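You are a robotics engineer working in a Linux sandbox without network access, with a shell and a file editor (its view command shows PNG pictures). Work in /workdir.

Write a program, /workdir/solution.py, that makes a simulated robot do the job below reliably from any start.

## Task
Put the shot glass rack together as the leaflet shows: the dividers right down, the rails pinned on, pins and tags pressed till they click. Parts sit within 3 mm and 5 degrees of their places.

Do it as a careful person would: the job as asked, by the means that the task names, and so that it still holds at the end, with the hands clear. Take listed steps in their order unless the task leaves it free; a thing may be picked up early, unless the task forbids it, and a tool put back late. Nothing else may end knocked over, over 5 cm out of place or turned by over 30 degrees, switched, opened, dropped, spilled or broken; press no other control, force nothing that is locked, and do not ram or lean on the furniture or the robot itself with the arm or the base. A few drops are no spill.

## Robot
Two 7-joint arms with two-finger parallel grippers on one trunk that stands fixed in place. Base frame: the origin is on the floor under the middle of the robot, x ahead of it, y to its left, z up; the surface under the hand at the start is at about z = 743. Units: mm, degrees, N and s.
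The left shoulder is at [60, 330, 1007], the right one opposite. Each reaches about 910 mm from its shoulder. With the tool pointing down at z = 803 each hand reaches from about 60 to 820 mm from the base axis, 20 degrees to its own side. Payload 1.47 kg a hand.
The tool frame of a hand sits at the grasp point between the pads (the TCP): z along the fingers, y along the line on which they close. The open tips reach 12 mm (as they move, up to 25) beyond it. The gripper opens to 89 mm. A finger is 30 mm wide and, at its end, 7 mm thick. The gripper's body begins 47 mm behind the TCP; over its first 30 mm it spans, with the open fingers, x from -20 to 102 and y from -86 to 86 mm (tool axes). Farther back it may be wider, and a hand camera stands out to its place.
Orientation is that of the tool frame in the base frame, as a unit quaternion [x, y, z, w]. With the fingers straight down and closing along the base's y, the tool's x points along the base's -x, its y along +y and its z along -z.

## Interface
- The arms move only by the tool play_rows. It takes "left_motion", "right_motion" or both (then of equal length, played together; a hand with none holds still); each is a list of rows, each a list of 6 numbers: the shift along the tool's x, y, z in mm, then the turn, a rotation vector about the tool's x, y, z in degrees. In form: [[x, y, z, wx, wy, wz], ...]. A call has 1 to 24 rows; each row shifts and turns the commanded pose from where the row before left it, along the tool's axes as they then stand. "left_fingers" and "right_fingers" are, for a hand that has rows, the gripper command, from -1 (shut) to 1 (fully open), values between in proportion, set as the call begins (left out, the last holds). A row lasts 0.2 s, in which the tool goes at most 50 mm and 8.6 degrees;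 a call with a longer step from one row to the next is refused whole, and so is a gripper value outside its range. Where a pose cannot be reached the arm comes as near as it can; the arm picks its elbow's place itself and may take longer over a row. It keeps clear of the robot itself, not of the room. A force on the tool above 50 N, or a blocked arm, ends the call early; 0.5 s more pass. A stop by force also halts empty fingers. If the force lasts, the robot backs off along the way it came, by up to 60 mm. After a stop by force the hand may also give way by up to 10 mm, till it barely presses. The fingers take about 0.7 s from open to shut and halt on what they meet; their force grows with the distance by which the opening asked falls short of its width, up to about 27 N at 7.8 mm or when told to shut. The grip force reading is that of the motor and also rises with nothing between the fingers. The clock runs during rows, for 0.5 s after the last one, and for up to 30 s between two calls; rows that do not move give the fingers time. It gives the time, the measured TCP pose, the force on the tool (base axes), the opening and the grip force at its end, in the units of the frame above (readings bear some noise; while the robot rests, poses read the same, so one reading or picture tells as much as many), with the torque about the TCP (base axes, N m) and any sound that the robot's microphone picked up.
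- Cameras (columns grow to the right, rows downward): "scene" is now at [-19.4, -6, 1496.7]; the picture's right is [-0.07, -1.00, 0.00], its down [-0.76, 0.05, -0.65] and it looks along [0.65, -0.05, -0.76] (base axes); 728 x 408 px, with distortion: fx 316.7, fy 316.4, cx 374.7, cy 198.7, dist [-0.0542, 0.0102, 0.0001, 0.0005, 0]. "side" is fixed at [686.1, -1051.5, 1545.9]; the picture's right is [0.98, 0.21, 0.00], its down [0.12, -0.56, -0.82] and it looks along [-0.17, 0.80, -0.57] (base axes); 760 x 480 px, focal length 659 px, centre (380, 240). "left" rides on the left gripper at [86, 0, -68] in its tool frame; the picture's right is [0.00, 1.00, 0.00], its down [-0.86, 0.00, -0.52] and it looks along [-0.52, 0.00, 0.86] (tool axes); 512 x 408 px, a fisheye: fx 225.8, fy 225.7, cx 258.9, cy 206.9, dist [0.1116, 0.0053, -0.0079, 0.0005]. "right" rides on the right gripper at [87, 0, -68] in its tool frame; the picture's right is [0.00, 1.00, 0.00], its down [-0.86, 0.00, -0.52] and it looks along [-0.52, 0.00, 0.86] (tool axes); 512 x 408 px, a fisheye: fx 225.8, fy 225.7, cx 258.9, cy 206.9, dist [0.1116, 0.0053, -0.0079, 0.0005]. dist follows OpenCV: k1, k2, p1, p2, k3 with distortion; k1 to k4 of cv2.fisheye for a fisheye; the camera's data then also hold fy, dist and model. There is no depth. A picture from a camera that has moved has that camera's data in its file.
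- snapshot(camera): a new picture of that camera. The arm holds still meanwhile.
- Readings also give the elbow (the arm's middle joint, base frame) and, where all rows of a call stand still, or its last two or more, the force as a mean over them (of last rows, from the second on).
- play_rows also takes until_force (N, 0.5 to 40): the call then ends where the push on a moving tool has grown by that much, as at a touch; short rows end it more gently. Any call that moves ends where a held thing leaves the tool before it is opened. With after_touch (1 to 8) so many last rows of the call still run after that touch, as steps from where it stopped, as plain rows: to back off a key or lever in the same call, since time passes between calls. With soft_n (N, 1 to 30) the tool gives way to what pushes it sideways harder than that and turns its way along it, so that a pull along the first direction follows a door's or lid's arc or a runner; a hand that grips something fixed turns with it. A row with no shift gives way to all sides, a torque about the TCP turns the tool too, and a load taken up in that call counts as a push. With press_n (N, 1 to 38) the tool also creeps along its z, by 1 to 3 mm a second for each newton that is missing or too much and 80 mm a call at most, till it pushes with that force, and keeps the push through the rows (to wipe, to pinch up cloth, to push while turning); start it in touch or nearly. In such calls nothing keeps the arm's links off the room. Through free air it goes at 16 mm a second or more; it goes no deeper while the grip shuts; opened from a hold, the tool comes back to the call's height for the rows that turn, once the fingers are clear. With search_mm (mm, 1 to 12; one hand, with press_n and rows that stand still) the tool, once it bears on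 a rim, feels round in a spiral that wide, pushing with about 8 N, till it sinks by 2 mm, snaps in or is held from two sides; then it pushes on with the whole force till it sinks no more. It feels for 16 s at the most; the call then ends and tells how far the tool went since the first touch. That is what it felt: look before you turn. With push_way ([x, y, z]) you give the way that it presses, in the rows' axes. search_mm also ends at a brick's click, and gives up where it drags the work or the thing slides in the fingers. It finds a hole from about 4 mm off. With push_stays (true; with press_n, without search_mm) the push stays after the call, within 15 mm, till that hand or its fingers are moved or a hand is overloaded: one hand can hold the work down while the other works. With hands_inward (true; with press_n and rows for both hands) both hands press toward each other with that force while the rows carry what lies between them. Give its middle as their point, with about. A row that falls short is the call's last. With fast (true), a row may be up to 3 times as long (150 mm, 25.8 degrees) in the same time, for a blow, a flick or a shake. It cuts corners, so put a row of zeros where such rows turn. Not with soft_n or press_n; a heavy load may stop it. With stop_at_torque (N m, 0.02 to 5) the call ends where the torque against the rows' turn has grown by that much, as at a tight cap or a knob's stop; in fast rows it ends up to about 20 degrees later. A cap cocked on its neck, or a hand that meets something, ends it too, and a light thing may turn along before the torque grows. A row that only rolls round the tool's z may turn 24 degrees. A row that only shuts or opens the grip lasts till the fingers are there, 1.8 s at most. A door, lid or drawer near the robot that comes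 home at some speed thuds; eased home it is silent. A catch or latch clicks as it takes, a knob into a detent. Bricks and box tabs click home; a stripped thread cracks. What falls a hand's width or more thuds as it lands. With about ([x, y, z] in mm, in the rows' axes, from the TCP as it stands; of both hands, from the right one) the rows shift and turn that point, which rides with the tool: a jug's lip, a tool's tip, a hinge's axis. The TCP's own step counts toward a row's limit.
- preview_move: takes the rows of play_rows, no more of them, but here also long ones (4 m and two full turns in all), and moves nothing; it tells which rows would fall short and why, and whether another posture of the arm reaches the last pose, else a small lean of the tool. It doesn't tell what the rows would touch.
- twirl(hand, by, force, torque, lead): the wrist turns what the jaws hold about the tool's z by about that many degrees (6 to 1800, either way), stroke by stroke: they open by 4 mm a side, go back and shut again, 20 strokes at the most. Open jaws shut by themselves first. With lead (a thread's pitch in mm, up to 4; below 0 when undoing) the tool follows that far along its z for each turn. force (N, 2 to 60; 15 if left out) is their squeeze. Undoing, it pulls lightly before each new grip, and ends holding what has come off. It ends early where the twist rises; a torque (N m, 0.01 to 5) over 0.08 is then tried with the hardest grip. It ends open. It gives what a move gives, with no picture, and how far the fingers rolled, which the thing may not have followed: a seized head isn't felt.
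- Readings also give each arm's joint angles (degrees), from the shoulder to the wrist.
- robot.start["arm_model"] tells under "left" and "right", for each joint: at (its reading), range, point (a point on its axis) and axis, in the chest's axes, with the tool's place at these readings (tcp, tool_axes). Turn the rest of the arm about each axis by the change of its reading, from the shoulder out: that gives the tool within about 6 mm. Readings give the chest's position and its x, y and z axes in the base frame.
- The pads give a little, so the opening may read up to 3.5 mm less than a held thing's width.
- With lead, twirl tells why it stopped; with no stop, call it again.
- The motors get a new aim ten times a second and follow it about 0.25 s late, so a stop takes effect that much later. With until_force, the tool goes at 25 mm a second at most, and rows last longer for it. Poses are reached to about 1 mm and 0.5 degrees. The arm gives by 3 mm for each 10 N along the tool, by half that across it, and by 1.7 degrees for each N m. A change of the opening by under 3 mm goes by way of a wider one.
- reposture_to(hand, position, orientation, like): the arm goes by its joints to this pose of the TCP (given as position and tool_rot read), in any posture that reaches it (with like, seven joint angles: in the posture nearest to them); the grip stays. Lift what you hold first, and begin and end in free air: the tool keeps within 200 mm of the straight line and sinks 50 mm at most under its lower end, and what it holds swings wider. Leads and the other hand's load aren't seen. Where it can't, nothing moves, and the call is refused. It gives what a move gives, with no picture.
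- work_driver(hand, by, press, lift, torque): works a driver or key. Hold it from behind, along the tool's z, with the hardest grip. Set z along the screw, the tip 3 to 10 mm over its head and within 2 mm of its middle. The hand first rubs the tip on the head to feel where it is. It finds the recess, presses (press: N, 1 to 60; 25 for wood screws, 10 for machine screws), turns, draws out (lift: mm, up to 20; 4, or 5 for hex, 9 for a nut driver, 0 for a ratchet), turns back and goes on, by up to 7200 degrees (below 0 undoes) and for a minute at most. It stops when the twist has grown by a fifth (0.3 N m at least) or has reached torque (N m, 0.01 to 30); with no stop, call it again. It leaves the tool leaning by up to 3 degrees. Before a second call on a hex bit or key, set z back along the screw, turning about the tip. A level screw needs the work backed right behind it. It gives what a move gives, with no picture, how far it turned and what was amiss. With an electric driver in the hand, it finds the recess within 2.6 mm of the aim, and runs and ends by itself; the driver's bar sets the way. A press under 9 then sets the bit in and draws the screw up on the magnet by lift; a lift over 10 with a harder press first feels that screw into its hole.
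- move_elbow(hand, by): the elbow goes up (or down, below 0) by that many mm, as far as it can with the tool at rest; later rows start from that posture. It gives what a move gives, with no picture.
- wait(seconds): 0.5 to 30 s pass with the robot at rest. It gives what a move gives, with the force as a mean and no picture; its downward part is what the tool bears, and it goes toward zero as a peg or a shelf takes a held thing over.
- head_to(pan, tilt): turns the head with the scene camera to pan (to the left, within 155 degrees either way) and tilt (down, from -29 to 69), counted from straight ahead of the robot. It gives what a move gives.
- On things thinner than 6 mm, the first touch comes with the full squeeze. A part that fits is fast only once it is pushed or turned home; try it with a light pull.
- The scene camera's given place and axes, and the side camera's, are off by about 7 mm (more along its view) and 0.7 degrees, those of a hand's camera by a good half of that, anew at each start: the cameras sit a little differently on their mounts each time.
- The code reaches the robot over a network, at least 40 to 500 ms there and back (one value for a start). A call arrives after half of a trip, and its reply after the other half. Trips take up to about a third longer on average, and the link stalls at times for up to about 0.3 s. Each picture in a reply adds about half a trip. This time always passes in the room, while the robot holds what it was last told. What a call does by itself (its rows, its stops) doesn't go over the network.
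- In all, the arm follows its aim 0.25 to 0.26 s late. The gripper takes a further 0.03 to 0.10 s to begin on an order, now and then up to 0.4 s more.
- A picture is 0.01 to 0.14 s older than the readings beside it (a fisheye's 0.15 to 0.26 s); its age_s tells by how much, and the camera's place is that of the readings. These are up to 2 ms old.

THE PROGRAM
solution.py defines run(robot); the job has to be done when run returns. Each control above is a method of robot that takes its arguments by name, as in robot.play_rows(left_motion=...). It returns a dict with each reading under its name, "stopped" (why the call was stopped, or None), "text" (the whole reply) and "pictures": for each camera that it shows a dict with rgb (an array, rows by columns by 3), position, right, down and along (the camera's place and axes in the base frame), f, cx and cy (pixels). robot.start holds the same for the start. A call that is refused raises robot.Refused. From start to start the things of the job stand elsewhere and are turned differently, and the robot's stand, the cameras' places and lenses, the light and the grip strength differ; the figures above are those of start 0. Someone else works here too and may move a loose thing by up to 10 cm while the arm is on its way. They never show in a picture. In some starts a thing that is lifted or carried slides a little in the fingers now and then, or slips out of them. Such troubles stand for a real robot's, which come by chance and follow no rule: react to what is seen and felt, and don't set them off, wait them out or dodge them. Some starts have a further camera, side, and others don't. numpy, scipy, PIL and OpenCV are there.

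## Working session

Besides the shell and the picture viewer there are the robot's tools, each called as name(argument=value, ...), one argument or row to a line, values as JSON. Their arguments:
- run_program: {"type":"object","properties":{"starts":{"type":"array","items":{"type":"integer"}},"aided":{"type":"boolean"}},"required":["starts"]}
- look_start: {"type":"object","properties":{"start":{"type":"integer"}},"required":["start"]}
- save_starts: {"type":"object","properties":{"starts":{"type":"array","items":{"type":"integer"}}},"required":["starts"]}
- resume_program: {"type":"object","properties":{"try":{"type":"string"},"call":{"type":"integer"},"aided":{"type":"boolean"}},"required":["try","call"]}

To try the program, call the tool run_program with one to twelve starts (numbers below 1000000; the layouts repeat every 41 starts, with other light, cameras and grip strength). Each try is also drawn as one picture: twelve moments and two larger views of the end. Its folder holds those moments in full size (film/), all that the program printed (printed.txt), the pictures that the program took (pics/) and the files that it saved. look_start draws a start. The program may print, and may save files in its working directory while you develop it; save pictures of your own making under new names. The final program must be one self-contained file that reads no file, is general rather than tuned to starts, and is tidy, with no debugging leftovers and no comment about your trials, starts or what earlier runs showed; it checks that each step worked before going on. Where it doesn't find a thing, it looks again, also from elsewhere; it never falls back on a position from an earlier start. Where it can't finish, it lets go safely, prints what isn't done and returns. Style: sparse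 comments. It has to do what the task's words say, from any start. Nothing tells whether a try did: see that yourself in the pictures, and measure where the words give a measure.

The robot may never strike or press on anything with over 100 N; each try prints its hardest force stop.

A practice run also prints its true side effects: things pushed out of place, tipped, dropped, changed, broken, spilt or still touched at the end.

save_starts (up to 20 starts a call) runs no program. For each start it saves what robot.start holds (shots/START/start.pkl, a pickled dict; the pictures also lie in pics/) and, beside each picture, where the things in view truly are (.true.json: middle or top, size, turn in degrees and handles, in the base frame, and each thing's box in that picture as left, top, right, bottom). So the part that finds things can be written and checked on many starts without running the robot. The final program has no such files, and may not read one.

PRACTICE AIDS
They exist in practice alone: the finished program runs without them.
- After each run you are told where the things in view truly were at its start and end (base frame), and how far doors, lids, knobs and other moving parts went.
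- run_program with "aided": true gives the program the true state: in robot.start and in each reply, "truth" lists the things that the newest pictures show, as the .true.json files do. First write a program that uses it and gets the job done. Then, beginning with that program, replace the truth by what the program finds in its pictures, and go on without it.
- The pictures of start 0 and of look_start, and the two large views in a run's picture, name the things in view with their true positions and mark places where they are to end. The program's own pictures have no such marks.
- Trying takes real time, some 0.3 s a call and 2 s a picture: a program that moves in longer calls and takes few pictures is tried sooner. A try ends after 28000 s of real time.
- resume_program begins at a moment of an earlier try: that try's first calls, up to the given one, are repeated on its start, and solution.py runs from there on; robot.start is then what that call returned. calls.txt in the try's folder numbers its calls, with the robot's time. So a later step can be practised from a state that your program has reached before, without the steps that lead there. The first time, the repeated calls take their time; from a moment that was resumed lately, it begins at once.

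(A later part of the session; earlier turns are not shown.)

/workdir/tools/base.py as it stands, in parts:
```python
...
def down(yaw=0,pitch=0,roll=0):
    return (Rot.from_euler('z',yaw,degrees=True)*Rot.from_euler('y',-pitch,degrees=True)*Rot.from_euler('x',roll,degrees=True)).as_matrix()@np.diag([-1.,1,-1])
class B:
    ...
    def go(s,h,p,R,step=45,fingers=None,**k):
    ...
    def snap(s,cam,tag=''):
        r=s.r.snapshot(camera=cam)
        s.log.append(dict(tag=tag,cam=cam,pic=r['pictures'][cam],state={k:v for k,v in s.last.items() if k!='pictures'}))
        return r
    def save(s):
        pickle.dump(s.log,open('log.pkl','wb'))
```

run_program(
  starts=[0],
  aided=true,
)

```text
start 0: the program ran to its end; ended at 57 s after 54 calls; force stops 0; side effects: none; picture: runs/004_start0/film.png
truly, at the start (base frame, mm): shot glass rack middle [608.0, 26.0, 773.0], turned -13.0 degrees; long divider middle [619.0, 195.0, 770.0], turned 0.0 degrees; long divider middle [619.0, 231.0, 770.0], turned 0.0 degrees; short divider middle [619.0, 267.0, 770.0], turned 0.0 degrees; short divider middle [619.0, 303.0, 770.0], turned 0.0 degrees; short divider middle [619.0, 339.0, 770.0], turned 0.0 degrees; top rail middle [621.0, -120.0, 749.0], turned -1.0 degrees; top rail middle [623.0, -176.0, 749.0], turned 7.0 degrees; push pin middle [441.0, -264.0, 749.0], turned 168.0 degrees; push pin middle [520.0, -343.0, 747.0], turned -89.0 degrees; push pin middle [637.0, -345.0, 747.0], turned -131.0 degrees; push pin middle [686.0, -273.0, 752.0], turned 178.0 degrees; rack tag middle [769.0, -269.0, 755.0], turned 130.0 degrees; rack tag middle [702.0, -332.0, 752.0], turned 92.0 degrees; wash jet middle [574.0, -450.0, 750.0],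 turned -90.0 degrees; wash jet middle [626.0, -450.0, 750.0], turned -90.0 degrees
truly, at the end (base frame, mm): shot glass rack middle [609.0, 27.0, 773.0], turned -13.0 degrees; long divider middle [619.0, 195.0, 770.0], turned 0.0 degrees; long divider middle [619.0, 231.0, 770.0], turned 0.0 degrees; short divider middle [619.0, 267.0, 770.0], turned 0.0 degrees; short divider middle [619.0, 303.0, 770.0], turned 0.0 degrees; short divider middle [619.0, 339.0, 770.0], turned 0.0 degrees; top rail middle [621.0, -120.0, 749.0], turned -1.0 degrees; top rail middle [623.0, -176.0, 749.0], turned 7.0 degrees; push pin middle [441.0, -264.0, 749.0], turned 168.0 degrees; push pin middle [520.0, -343.0, 747.0], turned -89.0 degrees; push pin middle [637.0, -345.0, 747.0], turned -131.0 degrees; push pin middle [686.0, -273.0, 752.0], turned 178.0 degrees; rack tag middle [769.0, -269.0, 755.0], turned 130.0 degrees; rack tag middle [702.0, -332.0, 752.0], turned 92.0 degrees; wash jet middle [574.0, -450.0, 750.0], turned -90.0 degrees; wide wash arm middle [504.0, -535.0, 756.0], turned -90.0 degrees
-50 900] err [-0.4  1.1  1.9] [-0.22 -0.07 -0.05] None 5.4 [] [0.2, 0.3, 0.2] 88.9
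go left [ 800  100 1020] err [-2.2  0.6  1.6] [-0.04 -0.07 -0.36] None 7.3 [] [0.1, -0.3, 0.1] 88.9
go left [ 780  -50 1020] err [ 14.2 113.1   2.3] [ 0.07 -0.07 -0.34] None 8.5 [] [0.0, 0.0, -0.1] 88.9
go left [608  26 900] err [ 0.1  1.5 -2.7] [-0.27 -0.32  0.03] None 10.8 [] [-0.1, 0.6, 0.4] 88.9
go left [660  26 880] err [-23.9   1.5   8.2] [ -2.48 -11.07   0.02] None 12.4 [] [-0.1, -0.3, 0.0] 88.9
go left [608  26 850] err [ 1.  -0.4 -0.3] [0.15 0.33 0.26] None 13.8 [] [0.1, 0.7, -0.3] 88.9
go left [700  10 835] err [ 0.6 -2.8  1.8] [-0.24 -0.09 -0.33] None 15.9 [] [0.6, -1.0, -0.1] 88.9
go left [540  40 835] err [-2.5 -0.3 -4.1] [-0.27 -0.32  0.26] None 17.5 [] [0.8, 0.2, -0.6] 88.9
go left [608  26 880] err [-30.    8.7 -21.8] [ 0.09  0.07 40.07] None 20.5 [] [0.5, 0.2, 0.2] 88.9
go left [600 -40 835] err [-22.1  74.6  23.4] [ 0.09  0.07 40.07] None 21.4 [] [0.3, 0.0, -0.4] 88.9
go left [620 100 835] err [-0.8 -2.3 -0.2] [-0.16  0.02 -0.07] None 25.9 [] [-0.2, 0.6, 0.1] 88.9
go left [620 195 850] err [1.9 3.3 2.2] [ 0.23 -0.23  0.23] None 29.3 [] [0.6, -0.6, 0.2] 88.9
go left [620 260 880] err [-2.5  0.6  1.2] [-0.23  0.23 -0.34] None 30.6 [] [0.3, 0.4, -0.8] 88.9
go left [620 200 835] err [ 2.1 -1.6 -2.6] [ 0.16 -0.    0.4 ] None 33.7 [] [-0.8, -0.2, 0.0] 88.9
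go left [ 450  300 1000] err [ 0.5 -3.1  0. ] [-0.11 -0.23 -0.11] None 36.9 [] [0.5, 0.0, 0.4] 88.9
go right [ 620 -230  900] err [ 0.8 -1.6 -1.9] [0.   0.23 0.  ] None 38.5 [] [1.0, -0.8, -0.6] 88.9
go right [ 540 -150  800] err [-0.5  2.9  1.3] [-0.11  0.   -0.11] None 40.0 [] [0.4, -0.1, -0.1] 88.9
go right [ 720 -150  800] err [-0.5 -1.3 -0.8] [ 0.23 -0.11  0.  ] None 41.7 [] [0.0, 1.1, -0.3] 88.9
go right [ 441 -264  790] err [-0.8  1.2  1.9] [ 0.   -0.23  0.  ] None 44.5 [] [-0.3, 0.1, -0.1] 88.9
go right [ 520 -343  785] err [ 0.3 -1.9 -1.1] [-0.23  0.23  0.  ] None 45.9 [] [0.3, -0.5, -0.2] 88.9
go right [ 702 -332  800] err [1.9 4.8 0.2] [-0.11  0.    0.  ] None 47.6 [] [0.4, 0.6, -0.4] 88.9
go right [ 702 -332  800] err [ 0.6 -0.7  0.6] [  0.43  -0.09 -61.98] None 50.1 [] [-0.4, 0.1, -0.8] 88.9
go right [ 769 -269  800] err [-66.2 -63.8   0.6] [  0.19  -0.18 -11.98] None 51.0 [] [0.1, -0.2, 0.3] 88.9
go right [ 720 -280  810] err [ 0.8 -0.2 -0.5] [-0.05 -0.1  -0.05] None 53.7 [] [0.0, -0.1, -0.8] 88.9
go right [ 450 -330 1000] err [1.2 1.8 0.6] [ 0.11 -0.11 -0.23] None 56.7 [] [-0.2, -0.3, -0.4] 88.9
```

```bash
cd /workdir; ls runs/004_start0 runs/004_start0/pics | head -40; head -c 3500 runs/004_start0/printed.txt; head -12 runs/004_start0/calls.txt | cut -c1-300; df -h /workdir | tail -1
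```

```text
runs/004_start0:
calls.txt
film
film.png
log.pkl
pics
printed.txt
solution.py

runs/004_start0/pics:
000_left.json
000_left.png
000_right.json
000_right.png
000_scene.json
000_scene.png
000_side.json
000_side.png
003_left.json
003_left.png
005_left.json
005_left.png
008_left.json
008_left.png
010_left.json
010_left.png
012_left.json
012_left.png
015_left.json
015_left.png
017_left.json
017_left.png
019_left.json
019_left.png
022_left.json
022_left.png
024_left.json
024_left.png
026_left.json
026_left.png
/workdir/runs/004_start0 ['.link', 'solution.py', 'printed.txt', 'pics'] ['Refused', 'start']
go right [ 450 -330 1000] err [ 0.1 -0.4  0.6] [ 0.11 -0.11  0.  ] None 0.8 [] [-0.6, 0.1, -0.1] 88.9
clock: 0.8
left_position: [440.2, 143.2, 995.0]
left_tool_rot: [0.0, 1.0, 0.0, 0.0]
left_ft_force: [0.1, 0.4, 0.0]
left_ft_torque: [0.0, -0.01, -0.01]
left_finger_gap: 88.9
left_gripper_force: 0.1
left_joint angles: [67.1, -12.6, -37.9, 122.7, -8.3, 67.5, -146.9]
left_elbow: [81.3, 363.5, 1301.0]
right_position: [450.1, -330.4, 1000.6]
right_tool_rot: [0.0, 1.0, 0.001, 0.001]
right_ft_force: [-0.6, 0.1, -0.1]
right_ft_torque: [0.02, -0.04, -0.01]
right_finger_gap: 88.9
right_gripper_force: 0.0
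right_joint angles: [72.9, -38.1, -58.6, 126.4, -32.5, 77.9, -151.7]
right_elbow: [54.3, -496.3, 1255.1]
right joints allow a turn about the tool's z of: [350.0, -50.0]
chest position: [0.0, 0.2, 1006.9]
chest axes: [[1.0, 0.0, 0.0], [0.0, 1.0, -0.0001], [0.0, 0.0001, 1.0]]
head pan, tilt: [-4.1, 49.5]
dict_keys(['stopped', 'text', 'clock', 'left_position', 'left_tool_rot', 'left_ft_force', 'left_ft_torque', 'left_finger_gap', 'left_gripper_force', 'left_joint angles', 'left_elbow', 'right_position', 'right_tool_rot', 'right_ft_force', 'right_ft_torque', 'right_finger_gap', 'right_gripper_force', 'right_joint angles', 'right_elbow', "right joints allow a turn about the tool's z of", 'chest position', 'chest axes', 'head pan, tilt', 'truth', 'pictures'])
go left [680 120 960] err [ 0.6 -3.1  1.5] [-0.14  0.18  0.09] None 2.6 [] [0.3, 0.4, -0.2] 88.9
dict_keys(['stopped', 'text', 'taken', 'truth', 'pictures']) taken
go left [730 100 900] err [-0.4  1.2 -2.4] [ 0.31 -0.07  0.19] None 3.9 [] [-0.7, 0.4, -0.3] 88.9
go left [730 -50 900] err [-0.4  1.1  1.9] [-0.22 -0.07 -0.05] None 5.4 [] [0.2, 0.3, 0.2] 88.9
go left [ 800  100 1020] err [-2.2  0.6  1.6] [-0.04 -0.07 -0.36] None 7.3 [] [0.1, -0.3, 0.1] 88.9
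go left [ 780  -50 1020] err [ 14.2 113.1   2.3] [ 0.07 -0.07 -0.34] None 8.5 [] [0.0, 0.0, -0.1] 88.9
go left [608  26 900] err [ 0.1  1.5 -2.7] [-0.27 -0.32  0.03] None 10.8 [] [-0.1, 0.6, 0.4] 88.9
go left [660  26 880] err [-23.9   1.5   8.2] [ -2.48 -11.07   0.02] None 12.4 [] [-0.1, -0.3, 0.0] 88.9
go left [608  26 850] err [ 1.  -0.4 -0.3] [0.15 0.33 0.26] None 13.8 [] [0.1, 0.7, -0.3] 88.9
go left [700  10 835] err [ 0.6 -2.8  1.8] [-0.24 -0.09 -0.33] None 15.9 [] [0.6, -1.0, -0.1] 88.9
go left [540  40 835] err [-2.5 -0.3 -4.1] [-0.27 -0.32  0.26] None 17.5 [] [0.8, 0.2, -0.6] 88.9
go left [608  26 880] err [-30.    8.7 -21.8] [ 0.09  0.07 40.07] None 20.5 [] [0.5, 0.2, 0.2] 88.9
go left [600 -40 835] err [-22.1  74.6  23.4] [ 0.09  0.07 40.07] None 21.4 [] [0.3, 0.0, -0.4] 88.9
go left [620 100 835] err [-0.8 -2.3 -0.2] [-0.16  0.02 -0.07] None 25.9 [] [-0.2, 0.6, 0.1] 88.9
go left [620 195 850] err [1.9 3.3 2.2] [ 0.23 -0.23  0.23] None 29.3 [] [0.6, -0.6, 0.2] 88.9
go left [620 260 880] err [-2.5  0.6  1.2] [-0.23  0.23 -0.34] None 30.6 [] [0.3, 0.4, -0.8] 88.9
go left [620 200 835] err [ 2.1 -1.6 -2.6] [ 0.16 -0.    0.4 ] None 33.7 [] [-0.8, -0.2, 0.0] 88.9
go left [ 450  300 1000] err [ 0.5 -3.1  0. ] [-0.11 -0.23 -0.11] None 36.9 [] [0.5, 0.0, 0.4] 88.9
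go right [ 620 -230  900] err [ 0.8 -1.6 -1.9] [0.   0.23 0.  ] None 38.5 [] [1.0, -0.8, -0.6] 88.9
go right [ 540 -150  800] err [-0.5  2.9  1.3] [-0.11  0.   -0.11] None 40.0 [] [0.4, -0.1, -0.1] 88.9
go right [ 720 -150  800] err [-0.5 -1.3 -0.8] [ 0.23 -0.11  0.  ] None 41.7 [] [0.0, 1.1, 1 0.8 s play_rows
2 2.6 s play_rows
3 2.7 s snapshot
4 3.9 s play_rows
5 4.0 s snapshot
6 5.4 s play_rows
7 5.4 s snapshot
8 7.3 s play_rows
9 7.3 s snapshot
10 8.5 s play_rows
11 8.6 s snapshot
12 10.8 s play_rows
/dev/vda        252G  1.7G   80G   3% /
```

```bash
cd /workdir; cat > tools/tile.py <<'E'
import cv2,sys,numpy as np,os
# tile.py out scale cols files[:x0,y0,x1,y1]...
out,k,cols=sys.argv[1],float(sys.argv[2]),int(sys.argv[3])
ims=[]
for f in sys.argv[4:]:
    box=None
    if ':' in f: f,box=f.split(':'); box=[int(a) for a in box.split(',')]
    im=cv2.imread(f)
    if box: im=im[box[1]:box[3],box[0]:box[2]]
    im=cv2.resize(im,None,fx=k,fy=k,interpolation=cv2.INTER_CUBIC if k>=1 else cv2.INTER_AREA)
    cv2.putText(im,os.path.basename(f)[:-4],(3,16),0,0.55,(0,0,255),2); ims.append(im)
H=max(i.shape[0] for i in ims);W=max(i.shape[1] for i in ims)
ims=[np.pad(i,((0,H-i.shape[0]),(0,W-i.shape[1]),(0,0))) for i in ims]
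while len(ims)%cols: ims.append(ims[0]*0)
cv2.imwrite(out,np.vstack([np.hstack(ims[i:i+cols]) for i in range(0,len(ims),cols)]))
E
cd runs/004_start0/pics; ls *.png | tr '\n' ' '; python3 -c "
import cv2,numpy as np
a=[cv2.resize(cv2.imread(f)[::-1,::-1][60:330,60:460],None,fx=2.2,fy=2.2,interpolation=cv2.INTER_CUBIC) for f in ['005_left.png','008_left.png','010_left.png','003_left.png']]
cv2.imwrite('/workdir/view/a.png',np.vstack([np.hstack(a[:2]),np.hstack(a[2:])]))"
```

```text
000_left.png 000_right.png 000_scene.png 000_side.png 003_left.png 005_left.png 008_left.png 010_left.png 012_left.png 015_left.png 017_left.png 019_left.png 022_left.png 024_left.png 026_left.png 029_left.png 031_left.png 034_left.png 036_left.png 038_left.png 042_right.png 044_right.png 046_right.png 049_right.png 051_right.png 053_right.png 056_right.png 058_right.png 060_right.png 063_scene.png 
```

View /workdir/view/a.png

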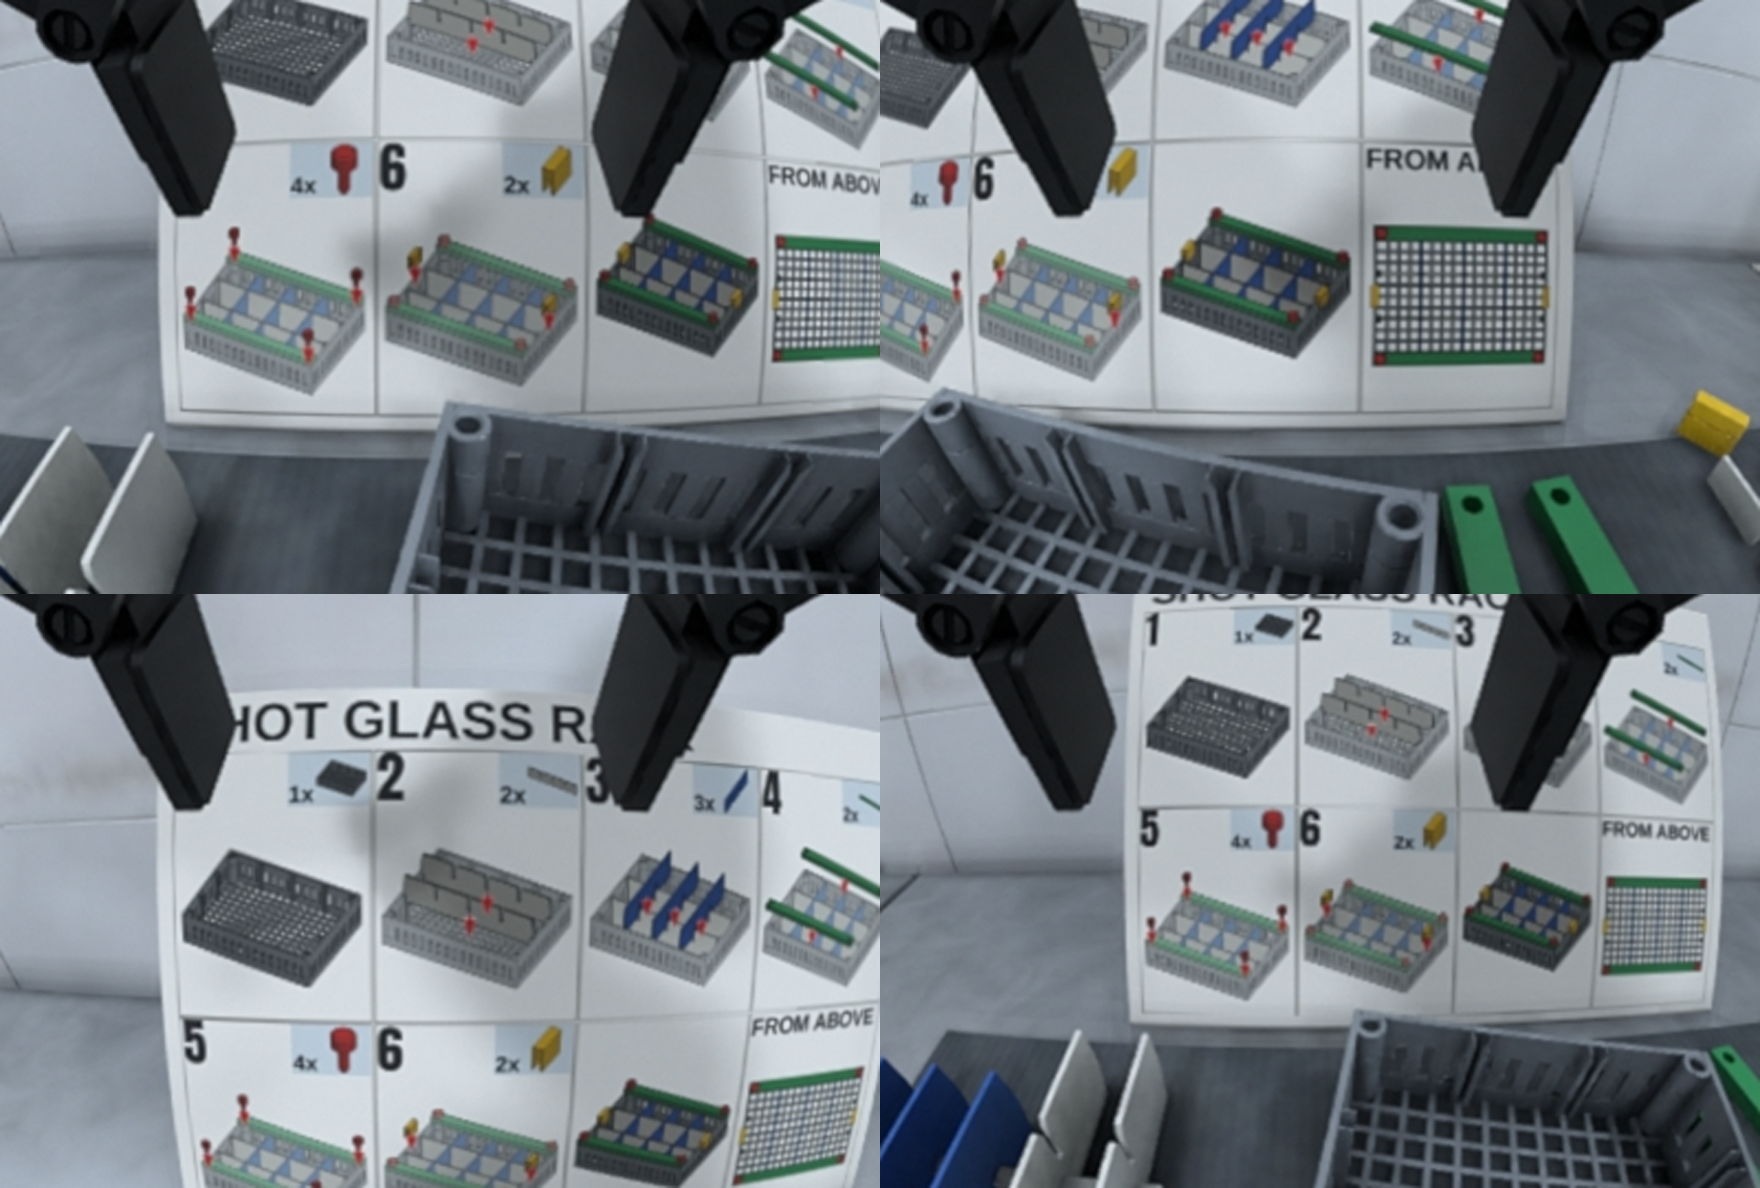

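```bash
cd /workdir/runs/004_start0/pics; python3 /workdir/tools/tile.py /workdir/view/a.png 1.7 2 015_left.png 019_left.png 022_left.png 031_left.png;  python3 /workdir/tools/tile.py /workdir/view/b.png 1.7 2 038_left.png:0,60,512,380 044_right.png:0,60,512,380 051_right.png:0,60,512,380 060_right.png:0,60,512,380
```

```text
(no output)
```

View /workdir/view/a.png

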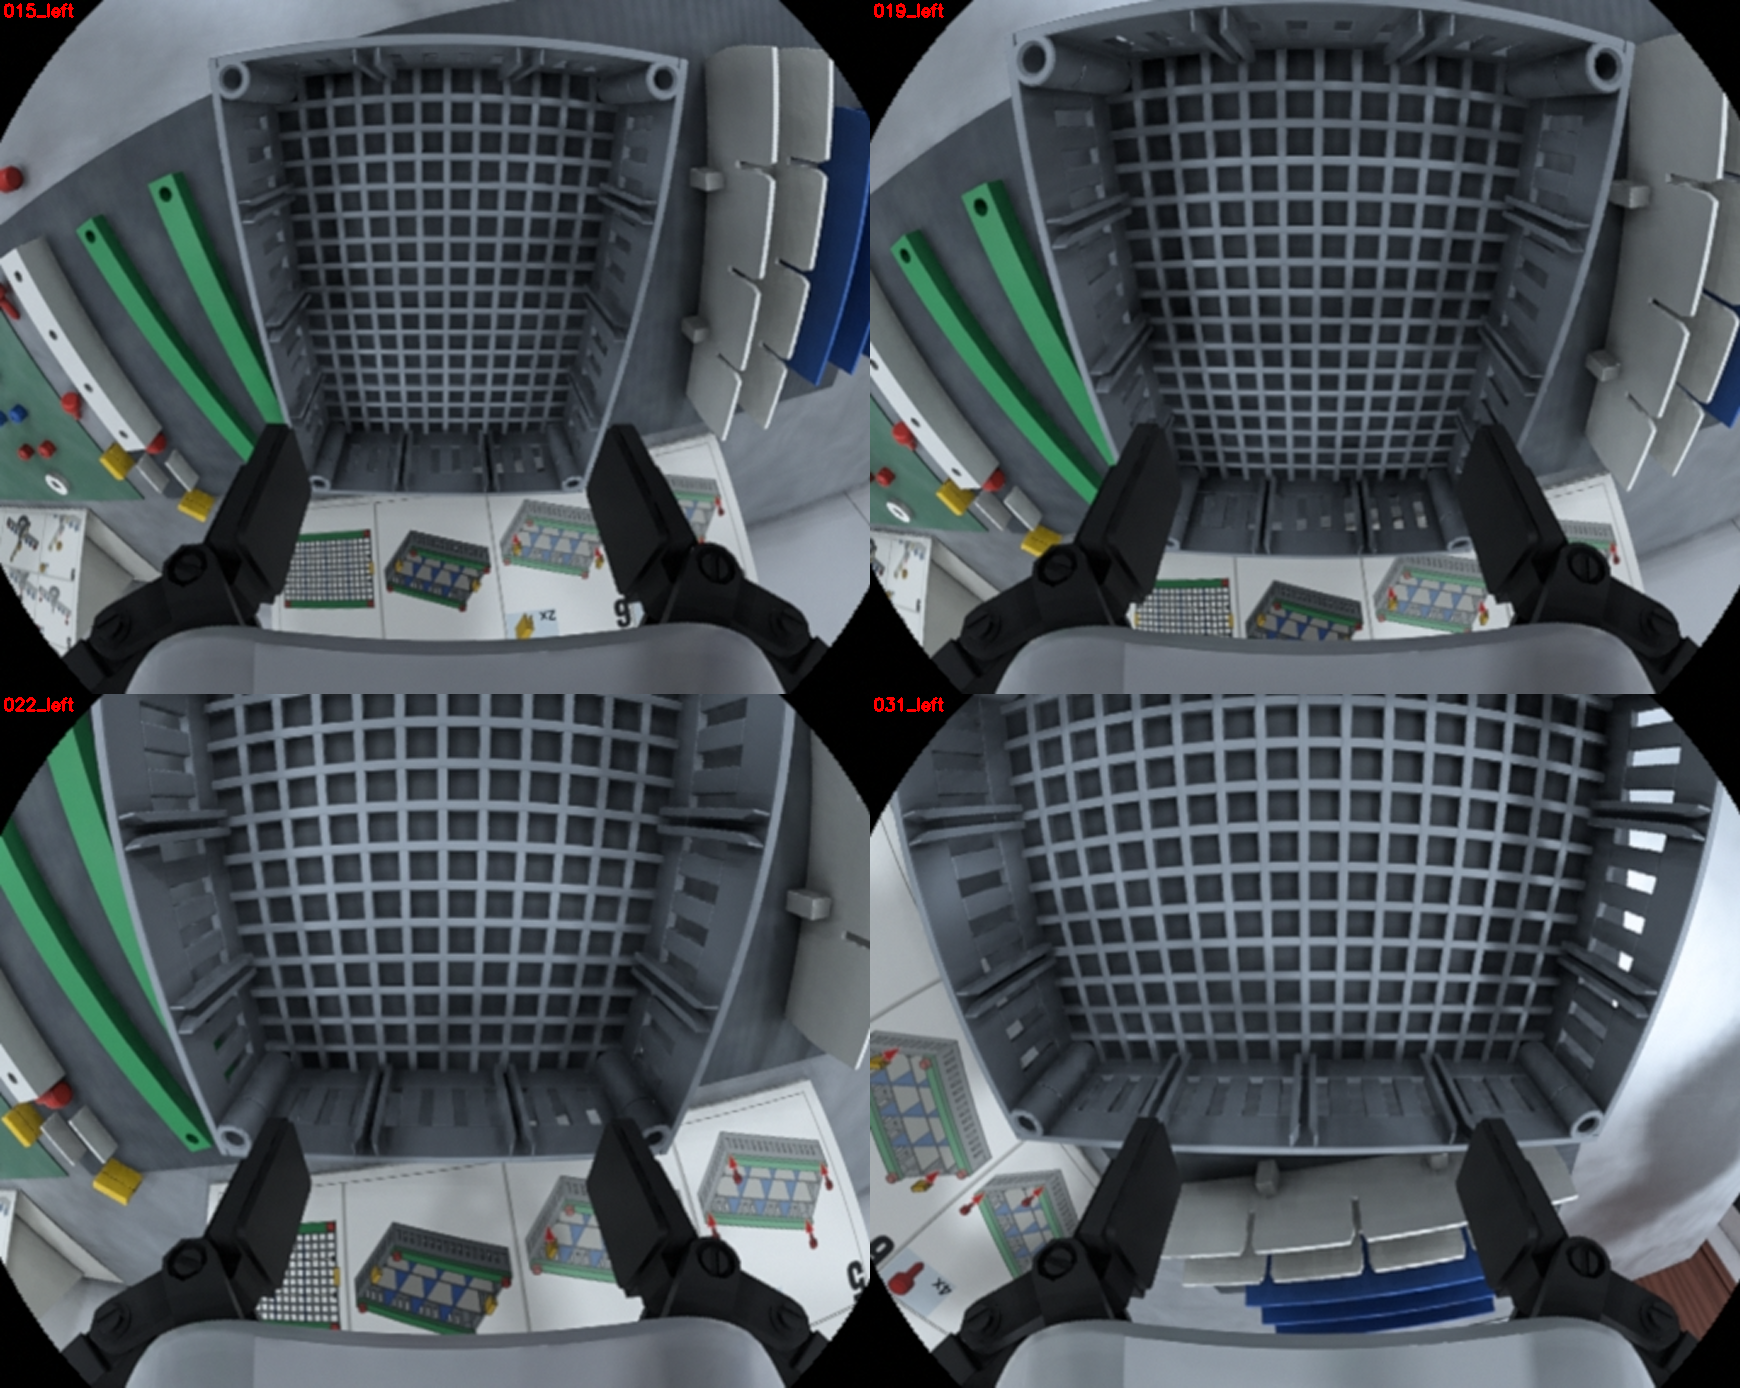

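View /workdir/view/b.png

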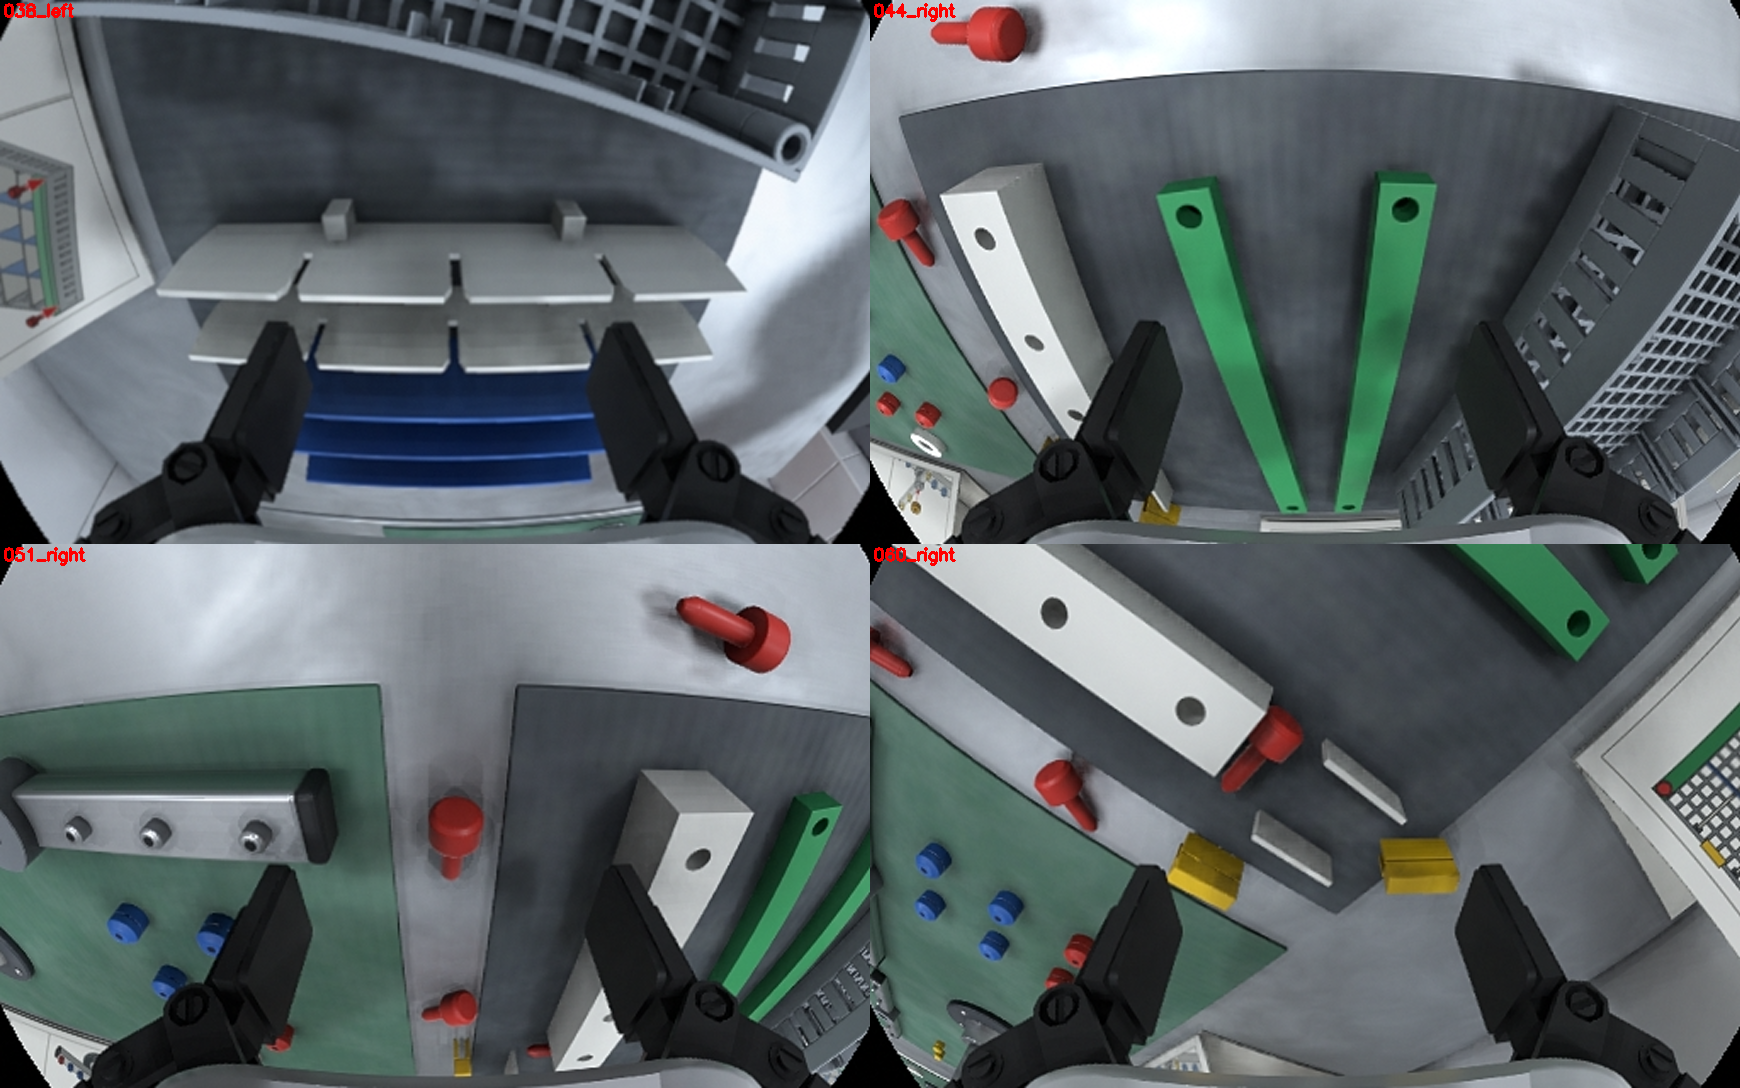

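```bash
cd /workdir; cat > tools/cam0.py <<'E'
import numpy as np, cv2, pickle
from scipy.spatial.transform import Rotation as Rot
def project(pic,P,pos=None,R=None):
    R=np.array([pic['right'],pic['down'],pic['along']]).T if R is None else R
    pos=pic['position'] if pos is None else pos
    c=(np.asarray(P,float)-pos)@R
    k=pic.get('dist')
    if pic.get('model')=='fisheye':
        r=np.hypot(c[...,0],c[...,1])+1e-9; t=np.arctan2(r,c[...,2]); t2=t*t
        s=t*(1+t2*(k[0]+t2*(k[1]+t2*(k[2]+t2*k[3]))))/r
        x,y=c[...,0]*s,c[...,1]*s
    else:
        x,y=c[...,0]/c[...,2],c[...,1]/c[...,2]
        if k is not None:
            r2=x*x+y*y; s=1+r2*(k[0]+r2*(k[1]+r2*k[4]))
            x,y=x*s+2*k[2]*x*y+k[3]*(r2+2*x*x),y*s+k[2]*(r2+2*y*y)+2*k[3]*x*y
    return np.stack([pic['f']*x+pic['cx'],pic.get('fy',pic['f'])*y+pic['cy']],-1)
def rectify(pic,o,u,v,w,h,res,pos=None,R=None):
    a=np.arange(-w,w+res/2,res);b=np.arange(-h,h+res/2,res)
    P=np.array(o,float)+a[None,:,None]*np.array(u)+b[:,None,None]*np.array(v)
    q=project(pic,P,pos,R).astype(np.float32)
    return cv2.remap(pic['rgb'],q[...,0],q[...,1],cv2.INTER_CUBIC)
E
cat > /tmp/a.py <<'E'
import sys; sys.path.insert(0,'/workdir/tools')
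from cam0 import *
L=pickle.load(open('/workdir/runs/004_start0/log.pkl','rb'))
for i,l in enumerate(L):
    if l['cam']=='scene': continue
    h=l['cam'];p=l['pic'];R=Rot.from_quat(l['state'][h+'_tool_rot']).as_matrix()
    Rc=np.array([p['right'],p['down'],p['along']]).T
    print(i,h,np.round(R.T@(p['position']-l['state'][h+'_position']),2),np.round(Rot.from_matrix(R.T@Rc).as_euler('zyx',degrees=True),2),p['age_s'])
a=np.radians(-13);u=[np.cos(a),np.sin(a),0];v=[np.sin(a),-np.cos(a),0]
o=[rectify(L[i]['pic'],[608,26,z],u,v,135,105,0.3) for i,z in [(5,747),(5,803),(7,747),(7,803)]]
cv2.imwrite('/workdir/view/a.png',np.vstack([np.hstack(o[:2]),np.hstack(o[2:])])[...,::-1])
E
python3 /tmp/a.py
```

```text
0 left [ 86.9   -0.5  -67.96] [ 8.998e+01 -3.112e+01 -4.000e-02] 0.199
1 left [ 86.6    0.09 -68.34] [ 9.002e+01 -3.118e+01  7.000e-02] 0.195
2 left [ 87.14  -0.59 -68.14] [ 9.002e+01 -3.110e+01  1.000e-02] 0.214
3 left [ 86.24  -0.49 -68.16] [ 89.99 -31.01  -0.13] 0.199
4 left [ 86.61   0.2  -68.56] [ 8.998e+01 -3.113e+01 -3.000e-02] 0.198
5 left [ 86.7   -0.59 -68.46] [ 8.996e+01 -3.104e+01  2.000e-02] 0.204
6 left [ 86.3    0.45 -67.12] [ 89.93 -30.92  -0.  ] 0.21
7 left [ 86.75  -0.36 -68.57] [ 8.983e+01 -3.107e+01 -7.000e-02] 0.19
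8 left [ 86.76  -0.29 -68.21] [ 89.83 -31.11  -0.12] 0.192
9 left [ 86.49  -0.3  -68.75] [ 8.985e+01 -3.099e+01 -7.000e-02] 0.218
10 left [ 86.61  -0.34 -68.65] [ 8.991e+01 -3.114e+01 -7.000e-02] 0.215
11 left [ 86.57  -0.25 -68.45] [ 8.992e+01 -3.116e+01 -5.000e-02] 0.208
12 left [ 8.645e+01  7.000e-02 -6.816e+01] [ 89.94 -31.22  -0.09] 0.2
13 left [ 8.683e+01 -8.000e-02 -6.825e+01] [ 89.98 -31.14  -0.  ] 0.208
14 left [ 86.88  -0.29 -68.45] [ 89.92 -31.18  -0.09] 0.22
15 left [ 86.61   0.21 -68.55] [ 8.990e+01 -3.107e+01 -6.000e-02] 0.19
16 right [ 87.57   0.3  -67.25] [ 8.989e+01 -3.112e+01 -7.000e-02] 0.179
17 right [ 87.5    0.19 -66.8 ] [ 89.87 -31.16  -0.11] 0.152
18 right [ 87.47   0.47 -67.07] [ 8.993e+01 -3.118e+01  5.000e-02] 0.182
19 right [ 87.13  -0.2  -67.55] [ 8.991e+01 -3.104e+01 -3.000e-02] 0.177
20 right [ 87.17   0.43 -67.45] [ 8.989e+01 -3.111e+01 -1.000e-02] 0.16
21 right [ 8.70e+01  7.00e-02 -6.71e+01] [ 8.985e+01 -3.118e+01 -7.000e-02] 0.157
22 right [ 86.77   0.36 -67.29] [ 8.991e+01 -3.109e+01 -3.000e-02] 0.184
23 right [ 86.98   0.17 -67.08] [ 89.96 -31.2   -0.09] 0.155
24 right [ 87.6   -0.18 -67.16] [ 9.011e+01 -3.111e+01  3.000e-02] 0.179
```

View /workdir/view/a.png

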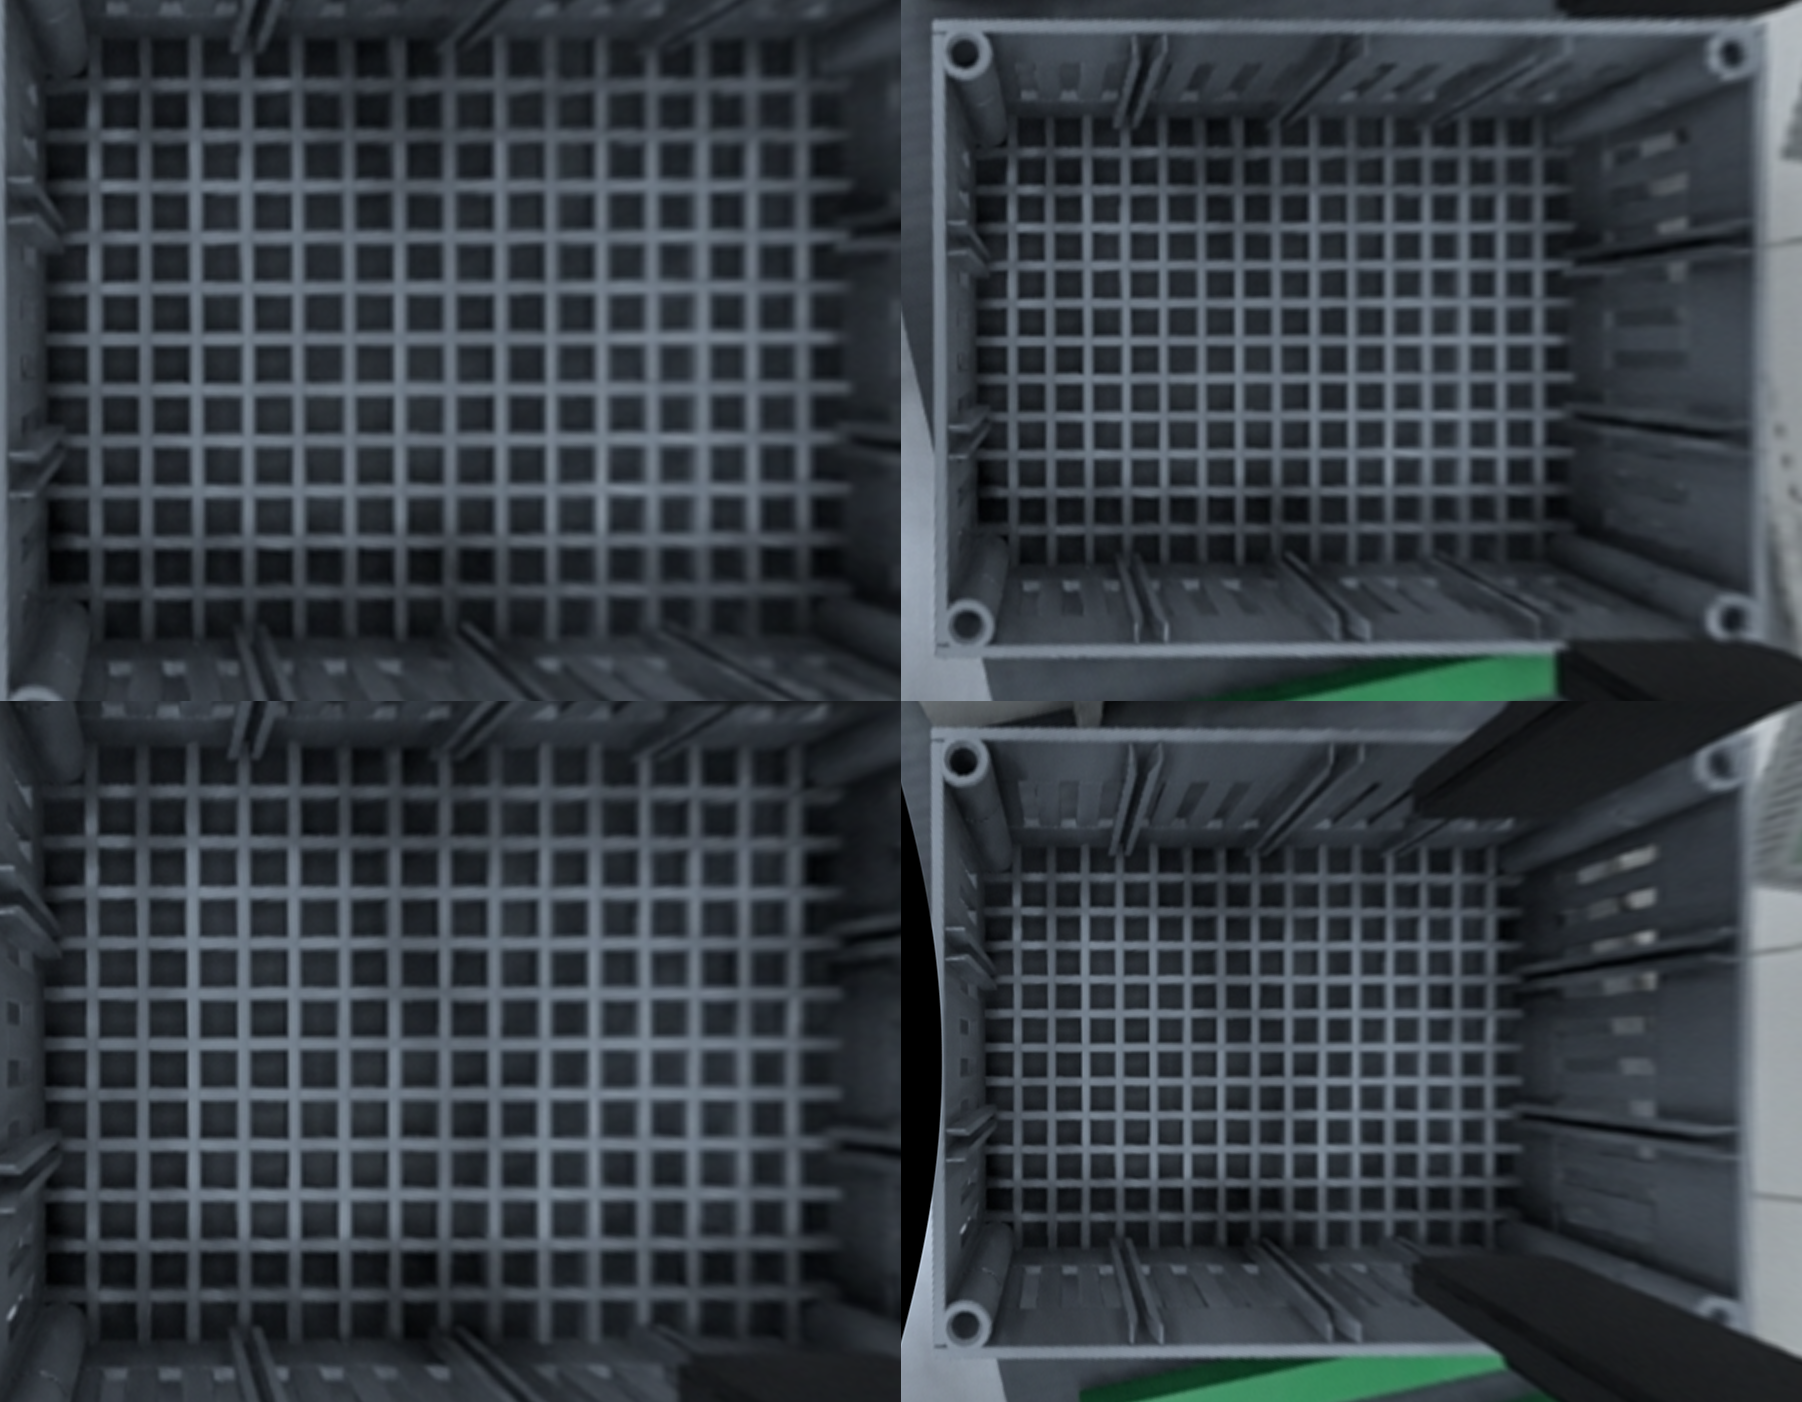

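```bash
cd /workdir; cat tools/base.py > solution.py; cat >> solution.py <<'E'
Z=[[0]*6]
def run(robot):
    b=B(robot)
    def show(h,t=''):
        l=b.last; print(' ',t,l['clock'],l[h+'_position'],l[h+'_tool_rot'],l[h+'_ft_force'],l[h+'_ft_torque'],l[h+'_finger_gap'],l[h+'_gripper_force'],l['stopped'],{k:v for k,v in l.items() if not k.startswith(('left','right','chest','head')) and k not in('text','clock','stopped','truth','pictures')})
    def play(h,rows,t='',**k):
        b.last=robot.play_rows(**{h+'_motion':rows},**k); show(h,t)
    h='right'
    show(h)
    play(h,[[0,40,0,0,0,0]]*3,'y+120'); play(h,Z); play(h,Z); play(h,Z*5)
    play(h,[[0,-40,0,0,0,0]]*3+Z,'y-120'); play(h,Z)
    play(h,[[0,0,40,0,0,0]]*3+Z*2,'z-120'); play(h,Z)
    for d in (0.3,0.3,0.3,-0.3,-0.3,-0.3): play(h,[[d,d,d,0,0,0]]+Z,'small%g'%d)
    print(robot.preview_move(right_motion=[[0,0,0,0,0,-120]]))
    print(robot.preview_move(right_motion=[[-300,200,0,0,0,0]]))
    print(robot.preview_move(right_motion=[[-30,20,0,0,0,0]]))
    for f in (1,0.5,0,-0.3,-0.6,-0.8,-1):
        b.go(h,[370,-150,785],down(),fingers=f); play(h,Z*3)
        play(h,[[0,0,3,0,0,0]]*15,'touch f=%g'%f,until_force=3)
        if f==1: print(b.last['text'])
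        play(h,Z*3)
    b.go(h,[370,-150,900],down(),fingers=-0.3)
    c=np.array([608,26,0.]);a=np.radians(-13);u=np.array([np.cos(a),np.sin(a),0])
    b.go('left',[440,300,1000],down())
    g=c-122.5*u
    b.go(h,g+[0,0,860],down(-103)); b.go(h,g+[0,0,860],down(-103)); b.snap('right')
    b.go(h,g+[0,0,798],down(-103),step=20); play(h,Z*5,'shut',right_fingers=-1)
    b.go(h,g+[0,0,830],down(-103),step=10); play(h,Z*3); r=b.snap('side'); print([t for t in r['truth'] if 'glass' in t['name']])
    b.go(h,g+[-130,0,830],down(-103),step=20)
    b.go(h,[350,-100,830],down(0),step=15);  play(h,Z*3); r=b.snap('side'); print([t for t in r['truth'] if 'glass' in t['name']])
    play(h,[[0,0,3,0,0,0]]*15,'set down',until_force=5)
    play(h,Z*5,'open',right_fingers=-0.3)
    b.go(h,[350,-100,900],down(0)); r=b.snap('side'); print([t for t in r['truth'] if 'glass' in t['name']])
    # gripper shape, seen from the other hand
    b.go(h,[400,-60,1000],down(0),fingers=1)
    b.go('left',[400,200,1000],down(-90,45)); play(h,Z*3); b.snap('left')
    play(h,Z*5,right_fingers=-1); b.snap('left'); b.snap('right')
    b.go(h,[400,-60,1000],down(-90)); play(h,Z*3); b.snap('left')
    play(h,Z*5,right_fingers=-0.4); b.snap('left');  b.snap('right')
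    play(h,Z*5,right_fingers=1); b.snap('left')
    b.save()
E
```

```text
(no output)
```

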